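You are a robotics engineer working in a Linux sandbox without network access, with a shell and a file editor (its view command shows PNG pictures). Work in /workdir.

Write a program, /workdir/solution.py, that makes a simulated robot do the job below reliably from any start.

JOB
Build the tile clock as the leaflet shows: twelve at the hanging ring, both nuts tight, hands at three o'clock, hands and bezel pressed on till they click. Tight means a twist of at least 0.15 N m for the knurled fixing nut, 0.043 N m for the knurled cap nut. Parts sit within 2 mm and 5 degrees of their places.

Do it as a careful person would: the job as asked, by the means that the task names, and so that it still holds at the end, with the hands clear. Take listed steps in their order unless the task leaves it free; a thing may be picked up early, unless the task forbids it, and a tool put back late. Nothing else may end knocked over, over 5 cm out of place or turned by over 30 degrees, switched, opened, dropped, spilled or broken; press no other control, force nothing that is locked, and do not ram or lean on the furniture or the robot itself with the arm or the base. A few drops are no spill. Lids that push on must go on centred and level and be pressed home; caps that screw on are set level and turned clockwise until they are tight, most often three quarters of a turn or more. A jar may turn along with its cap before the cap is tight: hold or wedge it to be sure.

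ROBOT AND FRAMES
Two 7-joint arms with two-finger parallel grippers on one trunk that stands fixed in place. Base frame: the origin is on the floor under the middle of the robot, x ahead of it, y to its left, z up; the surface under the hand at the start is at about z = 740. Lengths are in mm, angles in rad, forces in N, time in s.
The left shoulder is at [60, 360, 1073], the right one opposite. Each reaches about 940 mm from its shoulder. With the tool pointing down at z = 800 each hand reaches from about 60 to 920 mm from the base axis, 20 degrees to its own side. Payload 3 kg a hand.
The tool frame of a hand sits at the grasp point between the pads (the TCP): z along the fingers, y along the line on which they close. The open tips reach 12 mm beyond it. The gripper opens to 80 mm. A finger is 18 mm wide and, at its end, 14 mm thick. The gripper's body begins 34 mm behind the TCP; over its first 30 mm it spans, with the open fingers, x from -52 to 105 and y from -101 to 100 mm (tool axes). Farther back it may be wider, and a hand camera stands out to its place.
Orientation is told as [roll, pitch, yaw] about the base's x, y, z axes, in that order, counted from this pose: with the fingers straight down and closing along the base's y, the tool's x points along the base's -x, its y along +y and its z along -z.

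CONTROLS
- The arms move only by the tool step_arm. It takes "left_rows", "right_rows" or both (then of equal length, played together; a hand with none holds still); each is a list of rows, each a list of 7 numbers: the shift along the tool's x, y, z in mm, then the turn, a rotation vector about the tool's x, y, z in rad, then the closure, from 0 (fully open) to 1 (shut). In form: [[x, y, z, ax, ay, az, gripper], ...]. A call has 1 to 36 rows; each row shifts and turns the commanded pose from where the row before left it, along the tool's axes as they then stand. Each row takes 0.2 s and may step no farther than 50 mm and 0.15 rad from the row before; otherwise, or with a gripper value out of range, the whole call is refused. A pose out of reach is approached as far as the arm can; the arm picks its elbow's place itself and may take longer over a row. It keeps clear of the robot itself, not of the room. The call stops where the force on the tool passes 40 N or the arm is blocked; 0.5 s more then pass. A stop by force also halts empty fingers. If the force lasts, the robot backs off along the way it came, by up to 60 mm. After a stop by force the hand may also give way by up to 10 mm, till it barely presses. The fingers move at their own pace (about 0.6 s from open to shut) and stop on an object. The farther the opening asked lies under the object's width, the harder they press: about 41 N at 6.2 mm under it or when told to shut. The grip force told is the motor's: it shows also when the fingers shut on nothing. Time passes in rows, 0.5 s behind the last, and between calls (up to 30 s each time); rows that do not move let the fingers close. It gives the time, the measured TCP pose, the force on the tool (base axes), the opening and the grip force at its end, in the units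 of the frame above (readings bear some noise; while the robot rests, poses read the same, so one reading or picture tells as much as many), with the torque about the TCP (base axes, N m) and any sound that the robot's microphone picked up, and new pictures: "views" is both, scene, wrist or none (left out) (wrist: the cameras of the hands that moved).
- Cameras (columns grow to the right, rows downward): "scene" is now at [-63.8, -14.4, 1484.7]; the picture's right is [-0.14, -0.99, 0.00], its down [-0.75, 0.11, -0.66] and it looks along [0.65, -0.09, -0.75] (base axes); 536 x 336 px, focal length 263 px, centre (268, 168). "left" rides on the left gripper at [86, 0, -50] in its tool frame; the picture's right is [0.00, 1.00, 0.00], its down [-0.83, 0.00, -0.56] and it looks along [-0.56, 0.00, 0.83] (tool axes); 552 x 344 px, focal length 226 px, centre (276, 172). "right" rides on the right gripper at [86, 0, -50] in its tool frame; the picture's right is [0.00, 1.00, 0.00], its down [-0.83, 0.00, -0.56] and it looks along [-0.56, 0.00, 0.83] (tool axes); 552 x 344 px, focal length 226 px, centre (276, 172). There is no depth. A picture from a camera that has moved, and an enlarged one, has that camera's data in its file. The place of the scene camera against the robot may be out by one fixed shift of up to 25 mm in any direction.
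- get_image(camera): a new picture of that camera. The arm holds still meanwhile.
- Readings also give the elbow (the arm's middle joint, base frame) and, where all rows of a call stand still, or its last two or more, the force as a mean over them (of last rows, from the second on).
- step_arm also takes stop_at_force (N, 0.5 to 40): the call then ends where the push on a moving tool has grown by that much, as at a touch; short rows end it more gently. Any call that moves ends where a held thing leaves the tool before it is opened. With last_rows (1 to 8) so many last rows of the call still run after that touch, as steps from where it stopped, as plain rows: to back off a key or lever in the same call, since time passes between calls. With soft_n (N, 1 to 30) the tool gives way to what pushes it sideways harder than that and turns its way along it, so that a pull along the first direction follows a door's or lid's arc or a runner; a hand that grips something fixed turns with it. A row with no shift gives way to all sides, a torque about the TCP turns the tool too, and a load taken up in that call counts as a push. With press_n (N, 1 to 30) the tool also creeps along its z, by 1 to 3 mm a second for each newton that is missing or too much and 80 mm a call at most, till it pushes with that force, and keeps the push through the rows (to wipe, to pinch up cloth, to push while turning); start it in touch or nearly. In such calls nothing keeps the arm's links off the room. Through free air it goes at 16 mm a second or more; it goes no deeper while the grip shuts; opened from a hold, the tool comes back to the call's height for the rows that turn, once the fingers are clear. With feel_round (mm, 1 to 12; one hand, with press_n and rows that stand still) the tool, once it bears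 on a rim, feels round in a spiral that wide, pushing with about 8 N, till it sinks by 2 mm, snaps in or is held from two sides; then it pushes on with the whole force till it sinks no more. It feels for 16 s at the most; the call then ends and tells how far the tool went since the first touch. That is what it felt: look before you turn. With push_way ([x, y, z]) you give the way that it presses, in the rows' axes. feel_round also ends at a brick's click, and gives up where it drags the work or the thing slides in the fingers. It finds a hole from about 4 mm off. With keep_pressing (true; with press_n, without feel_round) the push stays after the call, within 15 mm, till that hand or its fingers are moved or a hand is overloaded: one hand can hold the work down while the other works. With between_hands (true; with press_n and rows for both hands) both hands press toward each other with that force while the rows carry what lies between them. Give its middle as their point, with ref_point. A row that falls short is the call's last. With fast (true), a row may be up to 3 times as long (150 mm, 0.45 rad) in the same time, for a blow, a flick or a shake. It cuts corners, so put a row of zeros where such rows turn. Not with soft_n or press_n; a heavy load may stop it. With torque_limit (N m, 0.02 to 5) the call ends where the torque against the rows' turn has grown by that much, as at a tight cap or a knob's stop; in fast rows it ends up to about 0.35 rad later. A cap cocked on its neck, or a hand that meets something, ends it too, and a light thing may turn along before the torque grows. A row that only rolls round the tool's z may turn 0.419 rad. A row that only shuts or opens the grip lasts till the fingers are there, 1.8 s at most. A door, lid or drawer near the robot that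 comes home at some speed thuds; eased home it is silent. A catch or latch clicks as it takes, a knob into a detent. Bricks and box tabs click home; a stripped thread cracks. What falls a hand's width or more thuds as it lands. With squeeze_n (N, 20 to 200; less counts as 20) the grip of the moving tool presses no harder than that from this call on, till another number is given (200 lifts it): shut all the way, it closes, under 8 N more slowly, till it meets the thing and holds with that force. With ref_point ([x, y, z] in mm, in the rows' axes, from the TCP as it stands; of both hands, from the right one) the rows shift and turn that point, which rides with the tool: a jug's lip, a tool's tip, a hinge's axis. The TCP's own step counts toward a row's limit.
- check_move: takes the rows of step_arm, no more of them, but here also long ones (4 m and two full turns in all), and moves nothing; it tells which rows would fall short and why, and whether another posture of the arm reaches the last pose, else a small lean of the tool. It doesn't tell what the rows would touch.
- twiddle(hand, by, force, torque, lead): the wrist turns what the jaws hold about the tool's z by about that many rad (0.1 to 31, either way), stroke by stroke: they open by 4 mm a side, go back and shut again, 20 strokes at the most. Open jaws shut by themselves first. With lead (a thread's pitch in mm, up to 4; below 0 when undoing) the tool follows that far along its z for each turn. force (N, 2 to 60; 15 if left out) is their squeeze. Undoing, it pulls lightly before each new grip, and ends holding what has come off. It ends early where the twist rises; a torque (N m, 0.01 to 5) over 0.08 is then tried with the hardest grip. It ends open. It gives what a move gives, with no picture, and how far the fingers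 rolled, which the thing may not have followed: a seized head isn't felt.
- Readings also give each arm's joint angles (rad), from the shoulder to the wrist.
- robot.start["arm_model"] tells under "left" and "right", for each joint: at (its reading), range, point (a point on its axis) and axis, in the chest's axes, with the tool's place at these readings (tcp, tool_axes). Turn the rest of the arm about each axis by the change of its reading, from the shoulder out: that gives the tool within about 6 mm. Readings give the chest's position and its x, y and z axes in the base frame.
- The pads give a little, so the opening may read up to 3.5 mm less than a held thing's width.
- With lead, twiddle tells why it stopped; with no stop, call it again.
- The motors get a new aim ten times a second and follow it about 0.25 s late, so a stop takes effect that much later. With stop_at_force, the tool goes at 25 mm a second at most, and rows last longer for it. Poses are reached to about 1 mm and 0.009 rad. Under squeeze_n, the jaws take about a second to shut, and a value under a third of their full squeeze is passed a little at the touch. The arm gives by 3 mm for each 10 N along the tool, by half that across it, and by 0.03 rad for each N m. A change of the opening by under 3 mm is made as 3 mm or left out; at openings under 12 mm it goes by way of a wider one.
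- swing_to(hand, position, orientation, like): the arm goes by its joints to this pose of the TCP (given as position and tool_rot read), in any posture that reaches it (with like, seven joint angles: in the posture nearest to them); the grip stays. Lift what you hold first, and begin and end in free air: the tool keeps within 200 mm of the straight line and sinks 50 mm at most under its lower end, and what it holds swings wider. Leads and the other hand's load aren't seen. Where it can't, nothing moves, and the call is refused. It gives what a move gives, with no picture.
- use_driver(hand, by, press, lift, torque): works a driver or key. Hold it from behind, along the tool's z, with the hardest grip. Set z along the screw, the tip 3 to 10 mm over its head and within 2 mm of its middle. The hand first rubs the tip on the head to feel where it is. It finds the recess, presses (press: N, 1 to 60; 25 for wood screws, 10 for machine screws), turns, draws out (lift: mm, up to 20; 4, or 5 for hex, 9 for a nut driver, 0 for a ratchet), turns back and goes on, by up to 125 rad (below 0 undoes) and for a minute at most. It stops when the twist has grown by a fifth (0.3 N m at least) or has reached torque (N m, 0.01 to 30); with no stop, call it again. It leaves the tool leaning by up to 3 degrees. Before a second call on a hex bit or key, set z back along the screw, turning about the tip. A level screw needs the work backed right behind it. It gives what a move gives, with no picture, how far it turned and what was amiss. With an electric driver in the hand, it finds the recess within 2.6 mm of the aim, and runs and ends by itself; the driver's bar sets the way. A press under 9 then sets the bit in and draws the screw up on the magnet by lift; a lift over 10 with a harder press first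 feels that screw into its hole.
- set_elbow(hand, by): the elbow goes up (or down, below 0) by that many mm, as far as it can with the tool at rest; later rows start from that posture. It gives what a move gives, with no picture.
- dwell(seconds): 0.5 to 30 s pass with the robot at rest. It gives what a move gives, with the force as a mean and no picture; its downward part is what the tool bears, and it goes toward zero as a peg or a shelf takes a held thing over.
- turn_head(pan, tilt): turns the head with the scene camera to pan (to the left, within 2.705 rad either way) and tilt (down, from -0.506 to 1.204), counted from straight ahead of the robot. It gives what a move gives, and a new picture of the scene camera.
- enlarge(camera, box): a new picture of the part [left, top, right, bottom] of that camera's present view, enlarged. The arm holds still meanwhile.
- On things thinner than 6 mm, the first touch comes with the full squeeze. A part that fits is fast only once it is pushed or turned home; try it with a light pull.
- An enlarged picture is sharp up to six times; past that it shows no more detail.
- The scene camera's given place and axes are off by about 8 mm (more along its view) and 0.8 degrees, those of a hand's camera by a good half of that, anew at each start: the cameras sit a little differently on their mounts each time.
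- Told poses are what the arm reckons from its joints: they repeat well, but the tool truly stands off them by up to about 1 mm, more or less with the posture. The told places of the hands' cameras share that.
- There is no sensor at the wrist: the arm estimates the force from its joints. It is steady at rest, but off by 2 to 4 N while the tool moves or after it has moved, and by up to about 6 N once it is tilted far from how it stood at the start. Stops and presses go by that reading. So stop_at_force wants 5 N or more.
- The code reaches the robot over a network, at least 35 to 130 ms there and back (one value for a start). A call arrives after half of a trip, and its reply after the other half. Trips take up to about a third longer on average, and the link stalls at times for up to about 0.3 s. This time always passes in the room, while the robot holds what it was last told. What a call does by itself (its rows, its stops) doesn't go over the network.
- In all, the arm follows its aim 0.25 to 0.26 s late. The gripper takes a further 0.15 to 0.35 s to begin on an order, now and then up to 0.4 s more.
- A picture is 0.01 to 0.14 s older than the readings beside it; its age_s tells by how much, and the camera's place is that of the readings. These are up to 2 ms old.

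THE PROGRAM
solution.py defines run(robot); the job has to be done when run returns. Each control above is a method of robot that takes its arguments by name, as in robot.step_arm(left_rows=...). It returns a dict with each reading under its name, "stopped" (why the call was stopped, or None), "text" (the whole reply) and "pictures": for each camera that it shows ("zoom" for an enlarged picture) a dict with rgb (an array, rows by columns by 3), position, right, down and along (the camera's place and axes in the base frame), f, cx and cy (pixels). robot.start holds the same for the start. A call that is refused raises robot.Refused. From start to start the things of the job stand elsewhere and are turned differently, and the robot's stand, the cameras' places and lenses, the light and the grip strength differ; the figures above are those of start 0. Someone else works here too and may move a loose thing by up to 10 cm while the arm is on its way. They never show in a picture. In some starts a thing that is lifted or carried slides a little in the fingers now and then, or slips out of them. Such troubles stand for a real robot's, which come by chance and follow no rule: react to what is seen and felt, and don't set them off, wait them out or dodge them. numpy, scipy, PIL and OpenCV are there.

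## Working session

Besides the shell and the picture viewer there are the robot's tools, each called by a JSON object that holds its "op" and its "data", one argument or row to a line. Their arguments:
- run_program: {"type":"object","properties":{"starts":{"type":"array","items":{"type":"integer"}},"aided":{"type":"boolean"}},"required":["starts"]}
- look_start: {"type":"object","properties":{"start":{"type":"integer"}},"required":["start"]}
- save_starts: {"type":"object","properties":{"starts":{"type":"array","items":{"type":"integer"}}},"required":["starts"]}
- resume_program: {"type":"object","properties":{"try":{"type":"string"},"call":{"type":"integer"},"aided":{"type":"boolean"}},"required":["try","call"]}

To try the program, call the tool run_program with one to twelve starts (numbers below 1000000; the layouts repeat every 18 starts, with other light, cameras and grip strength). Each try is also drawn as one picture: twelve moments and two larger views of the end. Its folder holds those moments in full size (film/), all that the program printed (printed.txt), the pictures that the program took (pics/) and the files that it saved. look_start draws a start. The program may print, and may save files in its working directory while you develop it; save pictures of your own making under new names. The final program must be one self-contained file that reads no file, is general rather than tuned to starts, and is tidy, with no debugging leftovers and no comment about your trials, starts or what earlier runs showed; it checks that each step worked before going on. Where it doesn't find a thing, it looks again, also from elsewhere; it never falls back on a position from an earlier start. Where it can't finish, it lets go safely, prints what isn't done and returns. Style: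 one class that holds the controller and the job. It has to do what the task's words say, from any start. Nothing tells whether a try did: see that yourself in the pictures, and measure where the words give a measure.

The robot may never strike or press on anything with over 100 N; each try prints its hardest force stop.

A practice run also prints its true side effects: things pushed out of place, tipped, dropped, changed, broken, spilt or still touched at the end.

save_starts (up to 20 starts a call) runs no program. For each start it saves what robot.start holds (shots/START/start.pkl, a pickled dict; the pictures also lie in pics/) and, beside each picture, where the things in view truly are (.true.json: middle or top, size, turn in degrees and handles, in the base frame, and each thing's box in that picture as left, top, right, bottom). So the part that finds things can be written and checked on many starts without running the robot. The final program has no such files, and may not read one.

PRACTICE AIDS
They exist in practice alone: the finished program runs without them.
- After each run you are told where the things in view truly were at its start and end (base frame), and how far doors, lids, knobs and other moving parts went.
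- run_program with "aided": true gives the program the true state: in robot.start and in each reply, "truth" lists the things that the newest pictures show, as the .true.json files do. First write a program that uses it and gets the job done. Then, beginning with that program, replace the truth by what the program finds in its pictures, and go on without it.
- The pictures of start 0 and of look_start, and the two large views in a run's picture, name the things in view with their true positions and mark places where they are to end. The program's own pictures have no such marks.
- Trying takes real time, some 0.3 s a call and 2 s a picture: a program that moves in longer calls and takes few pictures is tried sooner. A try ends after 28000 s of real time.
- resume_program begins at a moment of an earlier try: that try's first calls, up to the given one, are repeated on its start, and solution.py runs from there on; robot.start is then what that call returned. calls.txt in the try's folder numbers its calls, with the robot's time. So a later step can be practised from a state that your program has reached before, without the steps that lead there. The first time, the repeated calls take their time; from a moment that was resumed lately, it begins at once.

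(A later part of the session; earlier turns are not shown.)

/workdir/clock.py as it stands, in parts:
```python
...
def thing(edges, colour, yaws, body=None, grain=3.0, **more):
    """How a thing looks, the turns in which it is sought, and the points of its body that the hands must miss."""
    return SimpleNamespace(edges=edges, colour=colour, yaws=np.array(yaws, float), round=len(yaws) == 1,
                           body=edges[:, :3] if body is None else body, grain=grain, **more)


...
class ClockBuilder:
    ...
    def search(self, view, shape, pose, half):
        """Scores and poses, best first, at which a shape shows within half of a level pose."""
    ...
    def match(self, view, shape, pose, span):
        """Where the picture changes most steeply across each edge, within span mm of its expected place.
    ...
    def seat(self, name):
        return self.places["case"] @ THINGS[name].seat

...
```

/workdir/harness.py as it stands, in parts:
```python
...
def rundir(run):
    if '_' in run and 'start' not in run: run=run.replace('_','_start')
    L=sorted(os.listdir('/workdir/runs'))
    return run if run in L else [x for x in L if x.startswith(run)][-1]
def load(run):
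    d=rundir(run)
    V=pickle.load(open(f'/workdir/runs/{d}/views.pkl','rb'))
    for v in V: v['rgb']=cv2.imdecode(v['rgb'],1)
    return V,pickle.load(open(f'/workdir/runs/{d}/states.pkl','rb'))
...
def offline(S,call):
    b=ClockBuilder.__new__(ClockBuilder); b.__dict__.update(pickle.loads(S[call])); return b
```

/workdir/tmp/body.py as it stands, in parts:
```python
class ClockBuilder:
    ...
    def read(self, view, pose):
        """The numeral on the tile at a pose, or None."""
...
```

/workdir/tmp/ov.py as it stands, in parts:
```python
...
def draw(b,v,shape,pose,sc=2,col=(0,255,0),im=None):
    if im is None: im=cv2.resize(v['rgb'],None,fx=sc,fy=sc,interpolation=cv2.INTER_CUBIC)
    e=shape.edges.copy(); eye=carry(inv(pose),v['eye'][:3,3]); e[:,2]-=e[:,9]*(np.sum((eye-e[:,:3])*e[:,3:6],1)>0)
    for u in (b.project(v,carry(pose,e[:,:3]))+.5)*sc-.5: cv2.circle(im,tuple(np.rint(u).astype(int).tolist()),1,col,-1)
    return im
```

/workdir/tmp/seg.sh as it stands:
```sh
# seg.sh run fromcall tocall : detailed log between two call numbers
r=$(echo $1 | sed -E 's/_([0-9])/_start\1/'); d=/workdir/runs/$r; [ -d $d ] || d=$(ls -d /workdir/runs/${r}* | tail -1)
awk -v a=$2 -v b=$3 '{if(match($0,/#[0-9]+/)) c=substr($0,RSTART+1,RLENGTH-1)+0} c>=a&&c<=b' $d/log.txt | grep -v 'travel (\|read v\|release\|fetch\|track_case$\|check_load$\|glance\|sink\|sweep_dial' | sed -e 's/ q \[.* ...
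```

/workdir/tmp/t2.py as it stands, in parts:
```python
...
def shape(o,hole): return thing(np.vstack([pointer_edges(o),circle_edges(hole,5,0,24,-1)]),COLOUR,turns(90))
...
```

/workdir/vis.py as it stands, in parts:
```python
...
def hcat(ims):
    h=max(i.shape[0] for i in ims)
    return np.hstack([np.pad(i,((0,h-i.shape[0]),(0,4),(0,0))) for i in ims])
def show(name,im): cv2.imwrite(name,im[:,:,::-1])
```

{"op": "run_program", "data": {
  "starts": [2,7,8,9,10,11,12,13,14,15,16,17]
}}

```text
start 2: the program ran to its end; ended at 401 s after 368 calls; force stops 0; side effects: none; picture: runs/046_start2/film.png
truly, at the start (base frame, mm): round walnut clock case middle [639.0, -22.0, 770.0], turned -96.0 degrees; hour one tile middle [593.0, -185.0, 745.0], turned -83.0 degrees; hour two tile middle [494.0, -235.0, 745.0], turned -113.0 degrees; hour three tile middle [697.0, 157.0, 745.0], turned 37.0 degrees; hour four tile middle [684.0, -179.0, 745.0], turned -91.0 degrees; hour five tile middle [867.0, -308.0, 745.0], turned 18.0 degrees; hour six tile middle [803.0, 156.0, 745.0], turned -86.0 degrees; hour seven tile middle [720.0, -243.0, 745.0], turned -89.0 degrees; hour eight tile middle [779.0, 247.0, 745.0], turned -43.0 degrees; hour nine tile middle [757.0, -310.0, 745.0], turned -103.0 degrees; hour ten tile middle [627.0, 243.0, 745.0], turned 141.0 degrees; hour eleven tile middle [519.0, 150.0, 745.0], turned -91.0 degrees; hour twelve tile middle [703.0, 252.0, 745.0], turned -9.0 degrees; blue centre disc middle [738.0, 446.0, 760.0], turned -111.0 degrees; thick steel washer middle [709.0, 390.0, 758.0], turned -111.0 degrees; knurled fixing nut middle [754.0, 373.0, 757.0], turned -111.0 degrees
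truly, at the end (base frame, mm): round walnut clock case middle [638.0, -23.0, 770.0], turned -97.0 degrees; hour one tile middle [593.0, -185.0, 745.0], turned -83.0 degrees; hour two tile middle [494.0, -235.0, 745.0], turned -113.0 degrees; hour three tile middle [614.0, -86.0, 765.0], turned 174.0 degrees; hour four tile middle [684.0, -179.0, 745.0], turned -91.0 degrees; hour five tile middle [867.0, -308.0, 745.0], turned 18.0 degrees; hour six tile middle [803.0, 156.0, 745.0], turned -86.0 degrees; hour seven tile middle [720.0, -243.0, 745.0], turned -89.0 degrees; hour eight tile middle [779.0, 247.0, 745.0], turned -43.0 degrees; hour nine tile middle [757.0, -310.0, 745.0], turned -103.0 degrees; hour ten tile middle [627.0, 243.0, 745.0], turned 141.0 degrees; hour eleven tile middle [519.0, 150.0, 745.0], turned -91.0 degrees; hour twelve tile middle [686.0, -29.0, 765.0], turned -97.0 degrees; blue centre disc middle [738.0, 446.0, 760.0], turned -111.0 degrees; thick steel washer middle [709.0, 390.0, 758.0], turned -111.0 degrees; knurled fixing nut middle [754.0, 373.0, 757.0], turned -111.0 degrees
fitted 1 calls 368 real 606

start 7: the program ran to its end; ended at 1365 s after 802 calls; force stops 0; side effects: none; picture: runs/046_start7/film.png
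truly, at the start (base frame, mm): round walnut clock case middle [623.0, -71.0, 770.0], turned -96.0 degrees; hour one tile middle [444.0, -199.0, 745.0], turned -106.0 degrees; hour two tile middle [451.0, -332.0, 745.0], turned -74.0 degrees; hour three tile middle [675.0, 101.0, 745.0], turned -70.0 degrees; hour four tile middle [600.0, -237.0, 745.0], turned -109.0 degrees; hour five tile middle [838.0, -285.0, 745.0], turned -62.0 degrees; hour six tile middle [766.0, 106.0, 745.0], turned 58.0 degrees; hour seven tile middle [689.0, -245.0, 745.0], turned -90.0 degrees; hour eight tile middle [729.0, 218.0, 745.0], turned 65.0 degrees; hour nine tile middle [616.0, -356.0, 745.0], turned 173.0 degrees; hour ten tile middle [378.0, 75.0, 745.0], turned -87.0 degrees; hour eleven tile middle [593.0, 104.0, 745.0], turned -79.0 degrees; hour twelve tile middle [587.0, 223.0, 745.0], turned 146.0 degrees; blue centre disc middle [488.0, 383.0, 760.0], turned -95.0 degrees; thick steel washer middle [475.0, 322.0, 758.0], turned -95.0 degrees; knurled fixing nut middle [523.0, 318.0, 757.0], turned -95.0 degrees
truly, at the end (base frame, mm): round walnut clock case middle [621.0, -71.0, 770.0], turned -96.0 degrees; hour one tile middle [657.0, -108.0, 765.0], turned -126.0 degrees; hour two tile middle [631.0, -129.0, 765.0], turned -156.0 degrees; hour three tile middle [598.0, -133.0, 765.0], turned 174.0 degrees; hour four tile middle [567.0, -121.0, 765.0], turned 143.0 degrees; hour five tile middle [546.0, -95.0, 765.0], turned 114.0 degrees; hour six tile middle [541.0, -62.0, 765.0], turned 84.0 degrees; hour seven tile middle [553.0, -30.0, 765.0], turned 54.0 degrees; hour eight tile middle [580.0, -10.0, 765.0], turned 23.0 degrees; hour nine tile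 middle [612.0, -5.0, 765.0], turned -6.0 degrees; hour ten tile middle [644.0, -17.0, 765.0], turned -36.0 degrees; hour eleven tile middle [665.0, -44.0, 765.0], turned -67.0 degrees; hour twelve tile middle [670.0, -77.0, 765.0], turned -97.0 degrees; blue centre disc middle [605.0, -70.0, 768.0], turned -126.0 degrees; knurled fixing nut middle [605.0, -69.0, 778.0], turned 140.0 degrees; short spade hand middle [603.0, -90.0, 786.0], turned -97.0 degrees
fitted 19 calls 802 real 2302

start 8: the program ran to its end; ended at 1350 s after 772 calls; force stops 0; side effects: none; picture: runs/046_start8/film.png
truly, at the start (base frame, mm): round walnut clock case middle [648.0, -59.0, 770.0], turned -89.0 degrees; hour one tile middle [444.0, -120.0, 745.0], turned 27.0 degrees; hour two tile middle [540.0, -441.0, 745.0], turned 56.0 degrees; hour three tile middle [644.0, 110.0, 745.0], turned -95.0 degrees; hour four tile middle [633.0, -226.0, 745.0], turned -126.0 degrees; hour five tile middle [852.0, -346.0, 745.0], turned -21.0 degrees; hour six tile middle [738.0, 98.0, 745.0], turned -76.0 degrees; hour seven tile middle [719.0, -241.0, 745.0], turned -63.0 degrees; hour eight tile middle [742.0, 178.0, 745.0], turned -92.0 degrees; hour nine tile middle [646.0, -354.0, 745.0], turned -80.0 degrees; hour ten tile middle [365.0, 27.0, 745.0], turned 43.0 degrees; hour eleven tile middle [466.0, -20.0, 745.0], turned -66.0 degrees; hour twelve tile middle [667.0, 188.0, 745.0], turned -119.0 degrees; blue centre disc middle [602.0, 328.0, 760.0], turned -74.0 degrees; thick steel washer middle [612.0, 266.0, 758.0], turned -74.0 degrees; knurled fixing nut middle [658.0, 279.0, 757.0], turned -74.0 degrees
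truly, at the end (base frame, mm): round walnut clock case middle [648.0, -57.0, 770.0], turned -89.0 degrees; hour one tile middle [690.0, -88.0, 765.0], turned -119.0 degrees; hour two tile middle [666.0, -113.0, 765.0], turned -149.0 degrees; hour three tile middle [634.0, -122.0, 765.0], turned -179.0 degrees; hour four tile middle [601.0, -114.0, 765.0], turned 151.0 degrees; hour five tile middle [577.0, -91.0, 765.0], turned 121.0 degrees; hour six tile middle [567.0, -58.0, 765.0], turned 91.0 degrees; hour seven tile middle [576.0, -26.0, 765.0], turned 61.0 degrees; hour eight tile middle [599.0, -2.0, 765.0], turned 31.0 degrees; hour nine tile middle [631.0, 7.0, 765.0], turned 1.0 degrees; hour ten tile middle [664.0, -1.0, 765.0], turned -29.0 degrees; hour eleven tile middle [688.0, -24.0, 765.0], turned -59.0 degrees; hour twelve tile middle [697.0, -56.0, 765.0], turned -89.0 degrees; blue centre disc middle [632.0, -57.0, 768.0], turned -119.0 degrees; thick steel washer middle [633.0, -58.0, 773.0], turned 179.0 degrees; knurled fixing nut middle [632.0, -57.0, 778.0], turned 166.0 degrees
fitted 19 calls 772 real 2499

start 9: the program ran to its end; ended at 1557 s after 952 calls; force stops 0; side effects: none; picture: runs/046_start9/film.png
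truly, at the start (base frame, mm): round walnut clock case middle [746.0, -56.0, 770.0], turned -92.0 degrees; hour one tile middle [563.0, -222.0, 745.0], turned -88.0 degrees; hour two tile middle [575.0, -304.0, 745.0], turned 88.0 degrees; hour three tile middle [747.0, 125.0, 745.0], turned -100.0 degrees; hour four tile middle [755.0, -234.0, 745.0], turned -122.0 degrees; hour five tile middle [851.0, -373.0, 745.0], turned -72.0 degrees; hour six tile middle [826.0, 113.0, 745.0], turned -65.0 degrees; hour seven tile middle [861.0, -248.0, 745.0], turned -88.0 degrees; hour eight tile middle [827.0, 208.0, 745.0], turned -121.0 degrees; hour nine tile middle [739.0, -324.0, 745.0], turned -68.0 degrees; hour ten tile middle [544.0, 177.0, 745.0], turned -62.0 degrees; hour eleven tile middle [510.0, 44.0, 745.0], turned 91.0 degrees; hour twelve tile middle [676.0, 105.0, 745.0], turned -88.0 degrees; blue centre disc middle [757.0, 355.0, 760.0], turned -75.0 degrees; thick steel washer middle [766.0, 293.0, 758.0], turned -75.0 degrees; knurled fixing nut middle [812.0, 306.0, 757.0], turned -75.0 degrees
truly, at the end (base frame, mm): round walnut clock case middle [710.0, -55.0, 770.0], turned -92.0 degrees; hour one tile middle [749.0, -89.0, 765.0], turned -122.0 degrees; hour two tile middle [725.0, -111.0, 765.0], turned -152.0 degrees; hour three tile middle [692.0, -118.0, 765.0], turned 178.0 degrees; hour four tile middle [660.0, -108.0, 765.0], turned 148.0 degrees; hour five tile middle [637.0, -84.0, 765.0], turned 118.0 degrees; hour six tile middle [630.0, -51.0, 765.0], turned 88.0 degrees; hour seven tile middle [640.0, -19.0, 765.0], turned 58.0 degrees; hour eight tile middle [664.0, 4.0, 765.0], turned 28.0 degrees; hour nine tile middle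 [697.0, 11.0, 765.0], turned -2.0 degrees; hour ten tile middle [729.0, 1.0, 765.0], turned -33.0 degrees; hour eleven tile middle [752.0, -24.0, 765.0], turned -63.0 degrees; hour twelve tile middle [760.0, -57.0, 765.0], turned -92.0 degrees; blue centre disc middle [694.0, -53.0, 768.0], turned -121.0 degrees; knurled fixing nut middle [694.0, -54.0, 778.0], turned 163.0 degrees; short spade hand middle [693.0, -74.0, 786.0], turned -93.0 degrees
fitted 19 calls 952 real 2551

start 10: the program ran to its end; ended at 1392 s after 852 calls; force stops 0; side effects: none; picture: runs/046_start10/film.png
truly, at the start (base frame, mm): round walnut clock case middle [601.0, -78.0, 770.0], turned -95.0 degrees; hour one tile middle [486.0, -270.0, 745.0], turned 71.0 degrees; hour two tile middle [540.0, -368.0, 745.0], turned 92.0 degrees; hour three tile middle [595.0, 123.0, 745.0], turned 44.0 degrees; hour four tile middle [584.0, -260.0, 745.0], turned -90.0 degrees; hour five tile middle [731.0, -339.0, 745.0], turned -49.0 degrees; hour six tile middle [731.0, 111.0, 745.0], turned 9.0 degrees; hour seven tile middle [694.0, -244.0, 745.0], turned -88.0 degrees; hour eight tile middle [746.0, 201.0, 745.0], turned 134.0 degrees; hour nine tile middle [616.0, -390.0, 745.0], turned 97.0 degrees; hour ten tile middle [504.0, 218.0, 745.0], turned -6.0 degrees; hour eleven tile middle [410.0, 85.0, 745.0], turned 175.0 degrees; hour twelve tile middle [635.0, 218.0, 745.0], turned -134.0 degrees; blue centre disc middle [622.0, 387.0, 760.0], turned -100.0 degrees; thick steel washer middle [603.0, 327.0, 758.0], turned -100.0 degrees; knurled fixing nut middle [650.0, 319.0, 757.0], turned -100.0 degrees
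truly, at the end (base frame, mm): round walnut clock case middle [601.0, -79.0, 770.0], turned -96.0 degrees; hour one tile middle [637.0, -115.0, 765.0], turned -126.0 degrees; hour two tile middle [611.0, -136.0, 765.0], turned -156.0 degrees; hour three tile middle [579.0, -142.0, 765.0], turned 174.0 degrees; hour four tile middle [547.0, -130.0, 765.0], turned 145.0 degrees; hour five tile middle [526.0, -104.0, 765.0], turned 114.0 degrees; hour six tile middle [520.0, -71.0, 765.0], turned 84.0 degrees; hour seven tile middle [532.0, -40.0, 765.0], turned 55.0 degrees; hour eight tile middle [558.0, -19.0, 765.0], turned 24.0 degrees; hour nine tile middle [591.0, -13.0, 765.0], turned -6.0 degrees; hour ten tile middle [622.0, -25.0, 765.0], turned -36.0 degrees; hour eleven tile middle [643.0, -50.0, 765.0], turned -66.0 degrees; hour twelve tile middle [649.0, -84.0, 765.0], turned -96.0 degrees; blue centre disc middle [585.0, -77.0, 768.0], turned -125.0 degrees; knurled fixing nut middle [585.0, -77.0, 778.0], turned 153.0 degrees; short spade hand middle [582.0, -98.0, 786.0], turned -96.0 degrees
fitted 19 calls 852 real 2464

start 11: the program ran to its end; ended at 1236 s after 727 calls; force stops 0; side effects: none; picture: runs/046_start11/film.png
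truly, at the start (base frame, mm): round walnut clock case middle [581.0, -66.0, 770.0], turned -87.0 degrees; hour one tile middle [553.0, -251.0, 745.0], turned -74.0 degrees; hour two tile middle [435.0, -314.0, 745.0], turned -176.0 degrees; hour three tile middle [644.0, 92.0, 745.0], turned -93.0 degrees; hour four tile middle [646.0, -247.0, 745.0], turned -119.0 degrees; hour five tile middle [721.0, -335.0, 745.0], turned 3.0 degrees; hour six tile middle [743.0, 109.0, 745.0], turned -46.0 degrees; hour seven tile middle [736.0, -225.0, 745.0], turned -107.0 degrees; hour eight tile middle [837.0, 190.0, 745.0], turned 60.0 degrees; hour nine tile middle [606.0, -341.0, 745.0], turned -88.0 degrees; hour ten tile middle [560.0, 190.0, 745.0], turned -107.0 degrees; hour eleven tile middle [537.0, 113.0, 745.0], turned -42.0 degrees; hour twelve tile middle [654.0, 187.0, 745.0], turned -114.0 degrees; blue centre disc middle [584.0, 329.0, 760.0], turned -82.0 degrees; thick steel washer middle [584.0, 267.0, 758.0], turned -82.0 degrees; knurled fixing nut middle [632.0, 273.0, 757.0], turned -82.0 degrees
truly, at the end (base frame, mm): round walnut clock case middle [579.0, -66.0, 770.0], turned -87.0 degrees; hour one tile middle [621.0, -97.0, 765.0], turned -117.0 degrees; hour two tile middle [599.0, -121.0, 765.0], turned -147.0 degrees; hour three tile middle [567.0, -132.0, 765.0], turned -177.0 degrees; hour four tile middle [534.0, -125.0, 765.0], turned 153.0 degrees; hour five tile middle [509.0, -102.0, 765.0], turned 123.0 degrees; hour six tile middle [499.0, -70.0, 765.0], turned 93.0 degrees; hour seven tile middle [506.0, -38.0, 765.0], turned 63.0 degrees; hour eight tile middle [528.0, -13.0, 765.0], turned 33.0 degrees; hour nine tile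 middle [560.0, -2.0, 765.0], turned 3.0 degrees; hour ten tile middle [593.0, -9.0, 765.0], turned -27.0 degrees; hour eleven tile middle [618.0, -32.0, 765.0], turned -57.0 degrees; hour twelve tile middle [628.0, -64.0, 765.0], turned -87.0 degrees; blue centre disc middle [564.0, -67.0, 768.0], turned -115.0 degrees; thick steel washer middle [564.0, -68.0, 773.0], turned -178.0 degrees; knurled fixing nut middle [564.0, -67.0, 778.0], turned 166.0 degrees
fitted 19 calls 727 real 2133

start 12: the program ran to its end; ended at 1482 s after 1016 calls; force stops 0; side effects: none; picture: runs/046_start12/film.png
truly, at the start (base frame, mm): round walnut clock case middle [707.0, -3.0, 770.0], turned -88.0 degrees; hour one tile middle [600.0, -164.0, 745.0], turned -77.0 degrees; hour two tile middle [519.0, -229.0, 745.0], turned -71.0 degrees; hour three tile middle [705.0, 199.0, 745.0], turned -88.0 degrees; hour four tile middle [701.0, -180.0, 745.0], turned -136.0 degrees; hour five tile middle [878.0, -314.0, 745.0], turned 4.0 degrees; hour six tile middle [777.0, 153.0, 745.0], turned -89.0 degrees; hour seven tile middle [820.0, -185.0, 745.0], turned -103.0 degrees; hour eight tile middle [872.0, 253.0, 745.0], turned 55.0 degrees; hour nine tile middle [703.0, -266.0, 745.0], turned -66.0 degrees; hour ten tile middle [613.0, 165.0, 745.0], turned -34.0 degrees; hour eleven tile middle [523.0, 151.0, 745.0], turned -53.0 degrees; hour twelve tile middle [654.0, 272.0, 745.0], turned -95.0 degrees; blue centre disc middle [696.0, 442.0, 760.0], turned -98.0 degrees; thick steel washer middle [680.0, 381.0, 758.0], turned -98.0 degrees; knurled fixing nut middle [728.0, 375.0, 757.0], turned -98.0 degrees
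truly, at the end (base frame, mm): round walnut clock case middle [689.0, -5.0, 770.0], turned -88.0 degrees; hour one tile middle [730.0, -36.0, 765.0], turned -118.0 degrees; hour two tile middle [707.0, -60.0, 765.0], turned -148.0 degrees; hour three tile middle [675.0, -71.0, 765.0], turned -178.0 degrees; hour four tile middle [643.0, -63.0, 765.0], turned 152.0 degrees; hour five tile middle [618.0, -40.0, 765.0], turned 122.0 degrees; hour six tile middle [607.0, -8.0, 765.0], turned 92.0 degrees; hour seven tile middle [616.0, 24.0, 765.0], turned 62.0 degrees; hour eight tile middle [638.0, 49.0, 765.0], turned 32.0 degrees; hour nine tile middle [670.0, 59.0, 765.0], turned 2.0 degrees; hour ten tile middle [703.0, 51.0, 765.0], turned -28.0 degrees; hour eleven tile middle [727.0, 28.0, 765.0], turned -58.0 degrees; hour twelve tile middle [738.0, -4.0, 765.0], turned -88.0 degrees; blue centre disc middle [672.0, -5.0, 768.0], turned -117.0 degrees; thick steel washer middle [673.0, -6.0, 773.0], turned -179.0 degrees; knurled fixing nut middle [673.0, -6.0, 778.0], turned 166.0 degrees
fitted 15 calls 1016 real 2219

start 13: the program ran to its end; ended at 1386 s after 866 calls; force stops 0; side effects: none; picture: runs/046_start13/film.png
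truly, at the start (base frame, mm): round walnut clock case middle [590.0, -71.0, 770.0], turned -83.0 degrees; hour one tile middle [509.0, -277.0, 745.0], turned 100.0 degrees; hour two tile middle [533.0, -342.0, 745.0], turned -91.0 degrees; hour three tile middle [648.0, 139.0, 745.0], turned -72.0 degrees; hour four tile middle [638.0, -240.0, 745.0], turned -115.0 degrees; hour five tile middle [725.0, -337.0, 745.0], turned -71.0 degrees; hour six tile middle [762.0, 121.0, 745.0], turned -73.0 degrees; hour seven tile middle [731.0, -248.0, 745.0], turned -79.0 degrees; hour eight tile middle [840.0, 185.0, 745.0], turned 7.0 degrees; hour nine tile middle [633.0, -333.0, 745.0], turned -75.0 degrees; hour ten tile middle [397.0, 148.0, 745.0], turned -148.0 degrees; hour eleven tile middle [497.0, 113.0, 745.0], turned -65.0 degrees; hour twelve tile middle [588.0, 233.0, 745.0], turned 163.0 degrees; blue centre disc middle [625.0, 394.0, 760.0], turned -98.0 degrees; thick steel washer middle [608.0, 334.0, 758.0], turned -98.0 degrees; knurled fixing nut middle [656.0, 327.0, 757.0], turned -98.0 degrees
truly, at the end (base frame, mm): round walnut clock case middle [587.0, -73.0, 770.0], turned -83.0 degrees; hour one tile middle [631.0, -100.0, 765.0], turned -113.0 degrees; hour two tile middle [610.0, -126.0, 765.0], turned -143.0 degrees; hour three tile middle [580.0, -139.0, 765.0], turned -174.0 degrees; hour four tile middle [546.0, -134.0, 765.0], turned 157.0 degrees; hour five tile middle [520.0, -113.0, 765.0], turned 127.0 degrees; hour six tile middle [507.0, -82.0, 765.0], turned 97.0 degrees; hour seven tile middle [512.0, -49.0, 765.0], turned 67.0 degrees; hour eight tile middle [533.0, -23.0, 765.0], turned 37.0 degrees; hour nine tile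 middle [564.0, -10.0, 765.0], turned 7.0 degrees; hour ten tile middle [597.0, -15.0, 765.0], turned -23.0 degrees; hour eleven tile middle [623.0, -36.0, 765.0], turned -53.0 degrees; hour twelve tile middle [636.0, -66.0, 765.0], turned -83.0 degrees; blue centre disc middle [572.0, -74.0, 768.0], turned -112.0 degrees; knurled fixing nut middle [572.0, -74.0, 778.0], turned -108.0 degrees; short spade hand middle [574.0, -95.0, 786.0], turned -84.0 degrees
fitted 19 calls 866 real 2485

start 14: the program ran to its end; ended at 1596 s after 990 calls; force stops 0; side effects: none; picture: runs/046_start14/film.png
truly, at the start (base frame, mm): round walnut clock case middle [624.0, -58.0, 770.0], turned -86.0 degrees; hour one tile middle [568.0, -225.0, 745.0], turned -111.0 degrees; hour two tile middle [481.0, -274.0, 745.0], turned -109.0 degrees; hour three tile middle [632.0, 122.0, 745.0], turned 91.0 degrees; hour four tile middle [650.0, -228.0, 745.0], turned -102.0 degrees; hour five tile middle [728.0, -309.0, 745.0], turned -64.0 degrees; hour six tile middle [771.0, 109.0, 745.0], turned -80.0 degrees; hour seven tile middle [752.0, -231.0, 745.0], turned 116.0 degrees; hour eight tile middle [727.0, 192.0, 745.0], turned 131.0 degrees; hour nine tile middle [643.0, -342.0, 745.0], turned -90.0 degrees; hour ten tile middle [424.0, 239.0, 745.0], turned -177.0 degrees; hour eleven tile middle [465.0, 112.0, 745.0], turned -178.0 degrees; hour twelve tile middle [604.0, 189.0, 745.0], turned -82.0 degrees; blue centre disc middle [636.0, 368.0, 760.0], turned -103.0 degrees; thick steel washer middle [614.0, 310.0, 758.0], turned -103.0 degrees; knurled fixing nut middle [661.0, 299.0, 757.0], turned -103.0 degrees
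truly, at the end (base frame, mm): round walnut clock case middle [620.0, -58.0, 770.0], turned -86.0 degrees; hour one tile middle [662.0, -87.0, 765.0], turned -115.0 degrees; hour two tile middle [641.0, -113.0, 765.0], turned -145.0 degrees; hour three tile middle [609.0, -123.0, 765.0], turned -176.0 degrees; hour four tile middle [576.0, -117.0, 765.0], turned 154.0 degrees; hour five tile middle [551.0, -96.0, 765.0], turned 124.0 degrees; hour six tile middle [539.0, -64.0, 765.0], turned 95.0 degrees; hour seven tile middle [546.0, -31.0, 765.0], turned 64.0 degrees; hour eight tile middle [567.0, -6.0, 765.0], turned 34.0 degrees; hour nine tile middle [599.0, 5.0, 765.0], turned 4.0 degrees; hour ten tile middle [632.0, -1.0, 765.0], turned -26.0 degrees; hour eleven tile middle [657.0, -23.0, 765.0], turned -56.0 degrees; hour twelve tile middle [669.0, -55.0, 765.0], turned -86.0 degrees; blue centre disc middle [604.0, -59.0, 768.0], turned -115.0 degrees; thick steel washer middle [604.0, -60.0, 773.0], turned -177.0 degrees; knurled fixing nut middle [604.0, -59.0, 778.0], turned 151.0 degrees
fitted 19 calls 990 real 2634

start 15: the program ran to its end; ended at 380 s after 358 calls; force stops 0; side effects: none; picture: runs/046_start15/film.png
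truly, at the start (base frame, mm): round walnut clock case middle [664.0, -76.0, 770.0], turned -86.0 degrees; hour one tile middle [419.0, -197.0, 745.0], turned 70.0 degrees; hour two tile middle [455.0, -353.0, 745.0], turned -165.0 degrees; hour three tile middle [649.0, 100.0, 745.0], turned -97.0 degrees; hour four tile middle [569.0, -254.0, 745.0], turned -159.0 degrees; hour five tile middle [698.0, -311.0, 745.0], turned 50.0 degrees; hour six tile middle [752.0, 131.0, 745.0], turned -79.0 degrees; hour seven tile middle [706.0, -237.0, 745.0], turned -97.0 degrees; hour eight tile middle [753.0, 241.0, 745.0], turned -45.0 degrees; hour nine tile middle [589.0, -362.0, 745.0], turned -20.0 degrees; hour ten tile middle [453.0, 219.0, 745.0], turned -97.0 degrees; hour eleven tile middle [452.0, 76.0, 745.0], turned 110.0 degrees; hour twelve tile middle [668.0, 199.0, 745.0], turned 176.0 degrees; blue centre disc middle [495.0, 366.0, 760.0], turned -77.0 degrees; thick steel washer middle [501.0, 304.0, 758.0], turned -77.0 degrees; knurled fixing nut middle [548.0, 315.0, 757.0], turned -77.0 degrees
truly, at the end (base frame, mm): round walnut clock case middle [662.0, -77.0, 770.0], turned -87.0 degrees; hour one tile middle [419.0, -197.0, 745.0], turned 70.0 degrees; hour two tile middle [455.0, -353.0, 745.0], turned -165.0 degrees; hour three tile middle [650.0, -142.0, 765.0], turned -177.0 degrees; hour four tile middle [569.0, -254.0, 745.0], turned -159.0 degrees; hour five tile middle [698.0, -311.0, 745.0], turned 50.0 degrees; hour six tile middle [752.0, 131.0, 745.0], turned -79.0 degrees; hour seven tile middle [706.0, -237.0, 745.0], turned -97.0 degrees; hour eight tile middle [753.0, 241.0, 745.0], turned -45.0 degrees; hour nine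 tile middle [589.0, -362.0, 745.0], turned -20.0 degrees; hour ten tile middle [453.0, 219.0, 745.0], turned -97.0 degrees; hour eleven tile middle [452.0, 76.0, 745.0], turned 110.0 degrees; hour twelve tile middle [711.0, -74.0, 765.0], turned -86.0 degrees; blue centre disc middle [495.0, 366.0, 760.0], turned -77.0 degrees; thick steel washer middle [501.0, 304.0, 758.0], turned -77.0 degrees; knurled fixing nut middle [548.0, 315.0, 757.0], turned -77.0 degrees
fitted 1 calls 358 real 593

start 16: the program ran to its end; ended at 382 s after 347 calls; force stops 0; side effects: none; picture: runs/046_start16/film.png
truly, at the start (base frame, mm): round walnut clock case middle [649.0, -64.0, 770.0], turned -84.0 degrees; hour one tile middle [519.0, -230.0, 745.0], turned -134.0 degrees; hour two tile middle [439.0, -400.0, 745.0], turned -14.0 degrees; hour three tile middle [603.0, 104.0, 745.0], turned -77.0 degrees; hour four tile middle [635.0, -235.0, 745.0], turned -119.0 degrees; hour five tile middle [840.0, -306.0, 745.0], turned 179.0 degrees; hour six tile middle [707.0, 98.0, 745.0], turned -82.0 degrees; hour seven tile middle [751.0, -234.0, 745.0], turned -76.0 degrees; hour eight tile middle [684.0, 224.0, 745.0], turned 106.0 degrees; hour nine tile middle [730.0, -338.0, 745.0], turned 100.0 degrees; hour ten tile middle [467.0, 174.0, 745.0], turned -126.0 degrees; hour eleven tile middle [424.0, 35.0, 745.0], turned 127.0 degrees; hour twelve tile middle [592.0, 218.0, 745.0], turned -26.0 degrees; blue centre disc middle [503.0, 365.0, 760.0], turned -71.0 degrees; thick steel washer middle [515.0, 304.0, 758.0], turned -71.0 degrees; knurled fixing nut middle [561.0, 319.0, 757.0], turned -71.0 degrees
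truly, at the end (base frame, mm): round walnut clock case middle [646.0, -66.0, 770.0], turned -86.0 degrees; hour one tile middle [519.0, -230.0, 745.0], turned -134.0 degrees; hour two tile middle [439.0, -400.0, 745.0], turned -14.0 degrees; hour three tile middle [635.0, -132.0, 765.0], turned -175.0 degrees; hour four tile middle [635.0, -235.0, 745.0], turned -119.0 degrees; hour five tile middle [840.0, -306.0, 745.0], turned 179.0 degrees; hour six tile middle [707.0, 98.0, 745.0], turned -82.0 degrees; hour seven tile middle [751.0, -234.0, 745.0], turned -76.0 degrees; hour eight tile middle [684.0, 224.0, 745.0], turned 106.0 degrees; hour nine tile middle [730.0, -338.0, 745.0], turned 100.0 degrees; hour ten tile middle [467.0, 174.0, 745.0], turned -126.0 degrees; hour eleven tile middle [424.0, 35.0, 745.0], turned 127.0 degrees; hour twelve tile middle [694.0, -62.0, 765.0], turned -85.0 degrees; blue centre disc middle [503.0, 365.0, 760.0], turned -71.0 degrees; thick steel washer middle [515.0, 304.0, 758.0], turned -71.0 degrees; knurled fixing nut middle [561.0, 319.0, 757.0], turned -71.0 degrees
fitted 1 calls 347 real 586

start 17: the program ran to its end; ended at 480 s after 418 calls; force stops 0; side effects: none; picture: runs/046_start17/film.png
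truly, at the start (base frame, mm): round walnut clock case middle [785.0, -92.0, 770.0], turned -88.0 degrees; hour one tile middle [627.0, -259.0, 745.0], turned -17.0 degrees; hour two tile middle [603.0, -359.0, 745.0], turned -103.0 degrees; hour three tile middle [755.0, 106.0, 745.0], turned -94.0 degrees; hour four tile middle [744.0, -257.0, 745.0], turned -122.0 degrees; hour five tile middle [897.0, -362.0, 745.0], turned 54.0 degrees; hour six tile middle [849.0, 119.0, 745.0], turned -80.0 degrees; hour seven tile middle [829.0, -280.0, 745.0], turned -83.0 degrees; hour eight tile middle [843.0, 200.0, 745.0], turned 43.0 degrees; hour nine tile middle [712.0, -362.0, 745.0], turned 74.0 degrees; hour ten tile middle [536.0, 209.0, 745.0], turned 16.0 degrees; hour eleven tile middle [581.0, 9.0, 745.0], turned -34.0 degrees; hour twelve tile middle [729.0, 179.0, 745.0], turned -79.0 degrees; blue centre disc middle [714.0, 362.0, 760.0], turned -85.0 degrees; thick steel washer middle [711.0, 300.0, 758.0], turned -85.0 degrees; knurled fixing nut middle [759.0, 304.0, 757.0], turned -85.0 degrees
truly, at the end (base frame, mm): round walnut clock case middle [722.0, -66.0, 770.0], turned -88.0 degrees; hour one tile middle [627.0, -259.0, 745.0], turned -17.0 degrees; hour two tile middle [603.0, -359.0, 745.0], turned -103.0 degrees; hour three tile middle [709.0, -132.0, 765.0], turned -178.0 degrees; hour four tile middle [744.0, -257.0, 745.0], turned -122.0 degrees; hour five tile middle [897.0, -362.0, 745.0], turned 54.0 degrees; hour six tile middle [849.0, 119.0, 745.0], turned -80.0 degrees; hour seven tile middle [829.0, -280.0, 745.0], turned -83.0 degrees; hour eight tile middle [843.0, 200.0, 745.0], turned 43.0 degrees; hour nine tile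 middle [712.0, -362.0, 745.0], turned 74.0 degrees; hour ten tile middle [536.0, 209.0, 745.0], turned 16.0 degrees; hour eleven tile middle [581.0, 9.0, 745.0], turned -34.0 degrees; hour twelve tile middle [772.0, -64.0, 765.0], turned -88.0 degrees; blue centre disc middle [714.0, 362.0, 760.0], turned -85.0 degrees; thick steel washer middle [711.0, 300.0, 758.0], turned -85.0 degrees; knurled fixing nut middle [759.0, 304.0, 757.0], turned -85.0 degrees
fitted 1 calls 418 real 756
```

```bash
cd /workdir; cat > tmp/bs.sh <<'E'
# batch summary: troubles per run
for d in $(ls -d /workdir/runs/${1}* | sort -V); do echo "== $(basename $d) $(tail -2 $d/log.txt | tr '\n' ' ' | cut -c1-110)"
awk '{if(match($0,/#[0-9]+/)) c=substr($0,RSTART,RLENGTH)} /^[A-Za-z ]+: /&&!/^Not done/{print "   " c " " substr($0,1,110)} /BUG|INJECT/{print "   " c " " substr($0,1,300)}' $d/log.txt | uniq -f1 -c | cut -c5-; done
E
bash tmp/bs.sh 046; grep -h 'sits' runs/046_start{2,15,16,17}/log.txt | grep -v '(-\?[0-9][0-9]' | head -20
```

```text
== 046_start2 Not done: III, VI, IX, I, II, IIII, V, VII, VIII, X, XI, disc, washer, fixing nut, bezel, hour hand, minute ha
  1    #86 XII: the XII is not where it was
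  1    #143 III: stopped in row 22 (left hand): the held thing left the tool; the commanded pose is now the measured one
  7    #175 III: the III does not sit right
== 046_start7 The clock is built. END calls 802 views 206 real 2302 fitted 19 
  1    #164 IX: the IX does not sit right
  1    #252 IIII: the IIII does not sit right
  1    #343 VII: the VII does not sit right
  1    #665 minute hand: stopped in row 14 (left hand): the held thing left the tool; the commanded pose is now the measur
  1    #708 minute hand: the minute hand does not sit right
== 046_start8 The clock is built. END calls 772 views 196 real 2499 fitted 19 
  1    #187 IX: the IX does not sit right
  1    #231 II: stopped in row 7 (right hand): the held thing left the tool; the commanded pose is now the measured one
  1    #559 bezel: the bezel does not sit right
== 046_start9 The clock is built. END calls 952 views 242 real 2551 fitted 19 
  1    #147 III: the III does not sit right
  2    #237 VI: the VI does not sit right
  1    #299 IX: the IX does not sit right
  1    #472 VII: the VII does not sit right
  1    #715 bezel: the bezel does not sit right
  1    #851 minute hand: the minute hand does not sit right
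== 046_start10 The clock is built. END calls 852 views 226 real 2464 fitted 19 
  4    #121 III: the III does not sit right
  1    #417 VII: the VII does not sit right
  1    #507 XI: the XI does not sit right
  1    #565 washer: the washer does not sit right
  1    #663 bezel: the bezel does not sit right
== 046_start11 The clock is built. END calls 727 views 185 real 2133 fitted 19 
  1    #295 VII: stopped in row 8 (right hand): the held thing left the tool; the commanded pose is now the measured one
  1    #599 minute hand: the minute hand is not where it was
== 046_start12 Not done: bezel, hour hand, minute hand, cap nut END calls 1016 views 307 real 2219 fitted 15 
  1    #168 IX: stopped in row 5 (right hand): the held thing left the tool; the commanded pose is now the measured one
  2    #201 IX: the IX does not sit right
  1    #266 I: stopped in row 2 (right hand): the held thing left the tool; the commanded pose is now the measured one
  1    #338 IIII: stopped in row 1 (right hand): the held thing left the tool; the commanded pose is now the measured one
  1    #365 IIII: the IIII does not sit right
  1    #436 VII: stopped in row 21 (right hand): the held thing left the tool; the commanded pose is now the measured one
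  1    #543 XI: the XI does not sit right
  2    #720 bezel: the bezel does not sit right
  1    #770 bezel: stopped in row 4 (right hand): the held thing left the tool; the commanded pose is now the measured one
  4    #821 bezel: the case is nowhere to be seen
  1    #1009 bezel: the bezel is not where it was
== 046_start13 The clock is built. END calls 866 views 216 real 2485 fitted 19 
  1    #114 III: stopped in row 9 (left hand): the held thing left the tool; the commanded pose is now the measured one
  1    #166 III: the III does not sit right
  1    #268 IX: the IX does not sit right
  1    #319 II: stopped in row 7 (right hand): the held thing left the tool; the commanded pose is now the measured one
  1    #349 II: the II does not sit right
  1    #565 fixing nut: stopped in row 7 (left hand): the held thing left the tool; the commanded pose is now the measured
  1    #738 minute hand: stopped in row 14 (left hand): the held thing left the tool; the commanded pose is now the measur
== 046_start14 The clock is built. END calls 990 views 263 real 2634 fitted 19 
  5    #121 III: the III does not sit right
  1    #348 IX: stopped in row 6 (right hand): the held thing left the tool; the commanded pose is now the measured one
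  1    #363 IX: the IX is not where it was
  1    #398 IX: the IX does not sit right
  1    #450 II: the II does not sit right
  1    #506 IIII: the IIII does not sit right
  1    #607 X: stopped in row 2 (left hand): the held thing left the tool; the commanded pose is now the measured one
== 046_start15 Not done: III, VI, IX, I, II, IIII, V, VII, VIII, X, XI, disc, washer, fixing nut, bezel, hour hand, minute ha
  8    #133 III: the III does not sit right
== 046_start16 Not done: III, VI, IX, I, II, IIII, V, VII, VIII, X, XI, disc, washer, fixing nut, bezel, hour hand, minute ha
  8    #124 III: the III does not sit right
== 046_start17 Not done: III, VI, IX, I, II, IIII, V, VII, VIII, X, XI, disc, washer, fixing nut, bezel, hour hand, minute ha
  1    #90 XII: the XII is not where it was
  8    #202 III: the III does not sit right
   sits XII True (-0.1 0.1 1.5|-0.2|0.0 -0.2)
  sits III False (-2.1 -1.4 4.2|-7.0|0.2 0.0)
   sits III False (-0.3 -1.1 2.0|-0.4|-0.2 -0.4)
  sits III False (0.5 -1.2 2.1|-0.6|-0.3 -0.8)
   sits III False (0.1 -1.4 2.0|0.4|-0.2 -0.4)
  sits III False (0.9 -1.6 2.2|0.2|-0.4 -0.7)
   sits III False (-0.5 -1.3 2.0|0.2|-0.1 -0.4)
  sits III False (0.4 -2.0 2.1|-0.0|-0.1 -0.9)
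   sits III False (0.0 -1.3 2.0|0.1|-0.3 -0.5)
  sits III False (0.9 -1.1 2.3|-0.1|-0.3 -0.8)
   sits III False (-0.6 -0.8 2.1|-0.1|-0.2 -0.4)
  sits III False (0.5 -1.2 2.3|-0.3|-0.2 -0.8)
   sits III False (-0.4 -1.9 2.1|0.3|-0.6 -0.6)
  sits III False (0.1 -1.1 2.4|0.1|-0.1 -0.9)
   sits III False (0.3 -2.0 1.9|0.1|-0.3 -0.5)
   sits XII True (0.5 -0.3 0.3|0.3|-0.2 -0.1)
   sits III False (-0.4 -1.6 2.1|-0.2|-0.2 -0.4)
  sits III False (-0.1 -1.7 2.2|-0.2|-0.1 -0.5)
   sits III False (-0.4 -1.7 2.1|0.3|-0.3 -0.4)
  sits III False (0.2 -1.5 2.4|0.3|-0.3 -0.5)
```

```bash
cd /workdir; bash tmp/seg.sh 046_15 126 134 150 | grep -A12 'measure' | head -14; cat > tmp/t1.py <<'E'
import sys,re; sys.path.insert(0,'/workdir')
from tmp.ov import *
ims=[]
for run in ('046_15','046_16'):
    V,S=load(run)
    L=open(f'runs/{rundir(run)}/log.txt').read()
    i=int(re.search(r'measure III\n(?:.*\n)*?\s*fit \[v\d+\] shape.*\n\s*fit \[v(\d+)\]',L).group(1)); v=V[i]; b=offline(S,v['call'])
    sh=thing(np.vstack([TILE_FACE,THINGS['III'].marks]),GREY,[0,1]); im=draw(b,v,sh,b.seat('III'),1.3); ims.append(draw(b,v,sh,b.places['III'],1.3,(255,0,0),im))
show('tmp/a.png',hcat(ims))
E
python3 tmp/t1.py
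```

```text
#132 t152 r229 R measure III
fit [v51] shape 0.89 (647.5 -76.5 764.6|3.7|0.0 -0.0)
fit [v52] shape 0.83 (651.4 -141.2 761.1|-86.4|0.3 -0.0)
fit [v52] shape 0.94 (650.1 -141.0 762.6|-86.5|-0.2 -0.4)
-> True
sits III False (-0.4 -1.6 2.1|-0.2|-0.2 -0.4)
!! confirm the III does not sit right (652.3 -140.7 840.3|3.8|0.2 -0.3) [0.614, 0.585, -0.272, 1.901, 0.241, 0.681, 0.133] 
III: the III does not sit right
```

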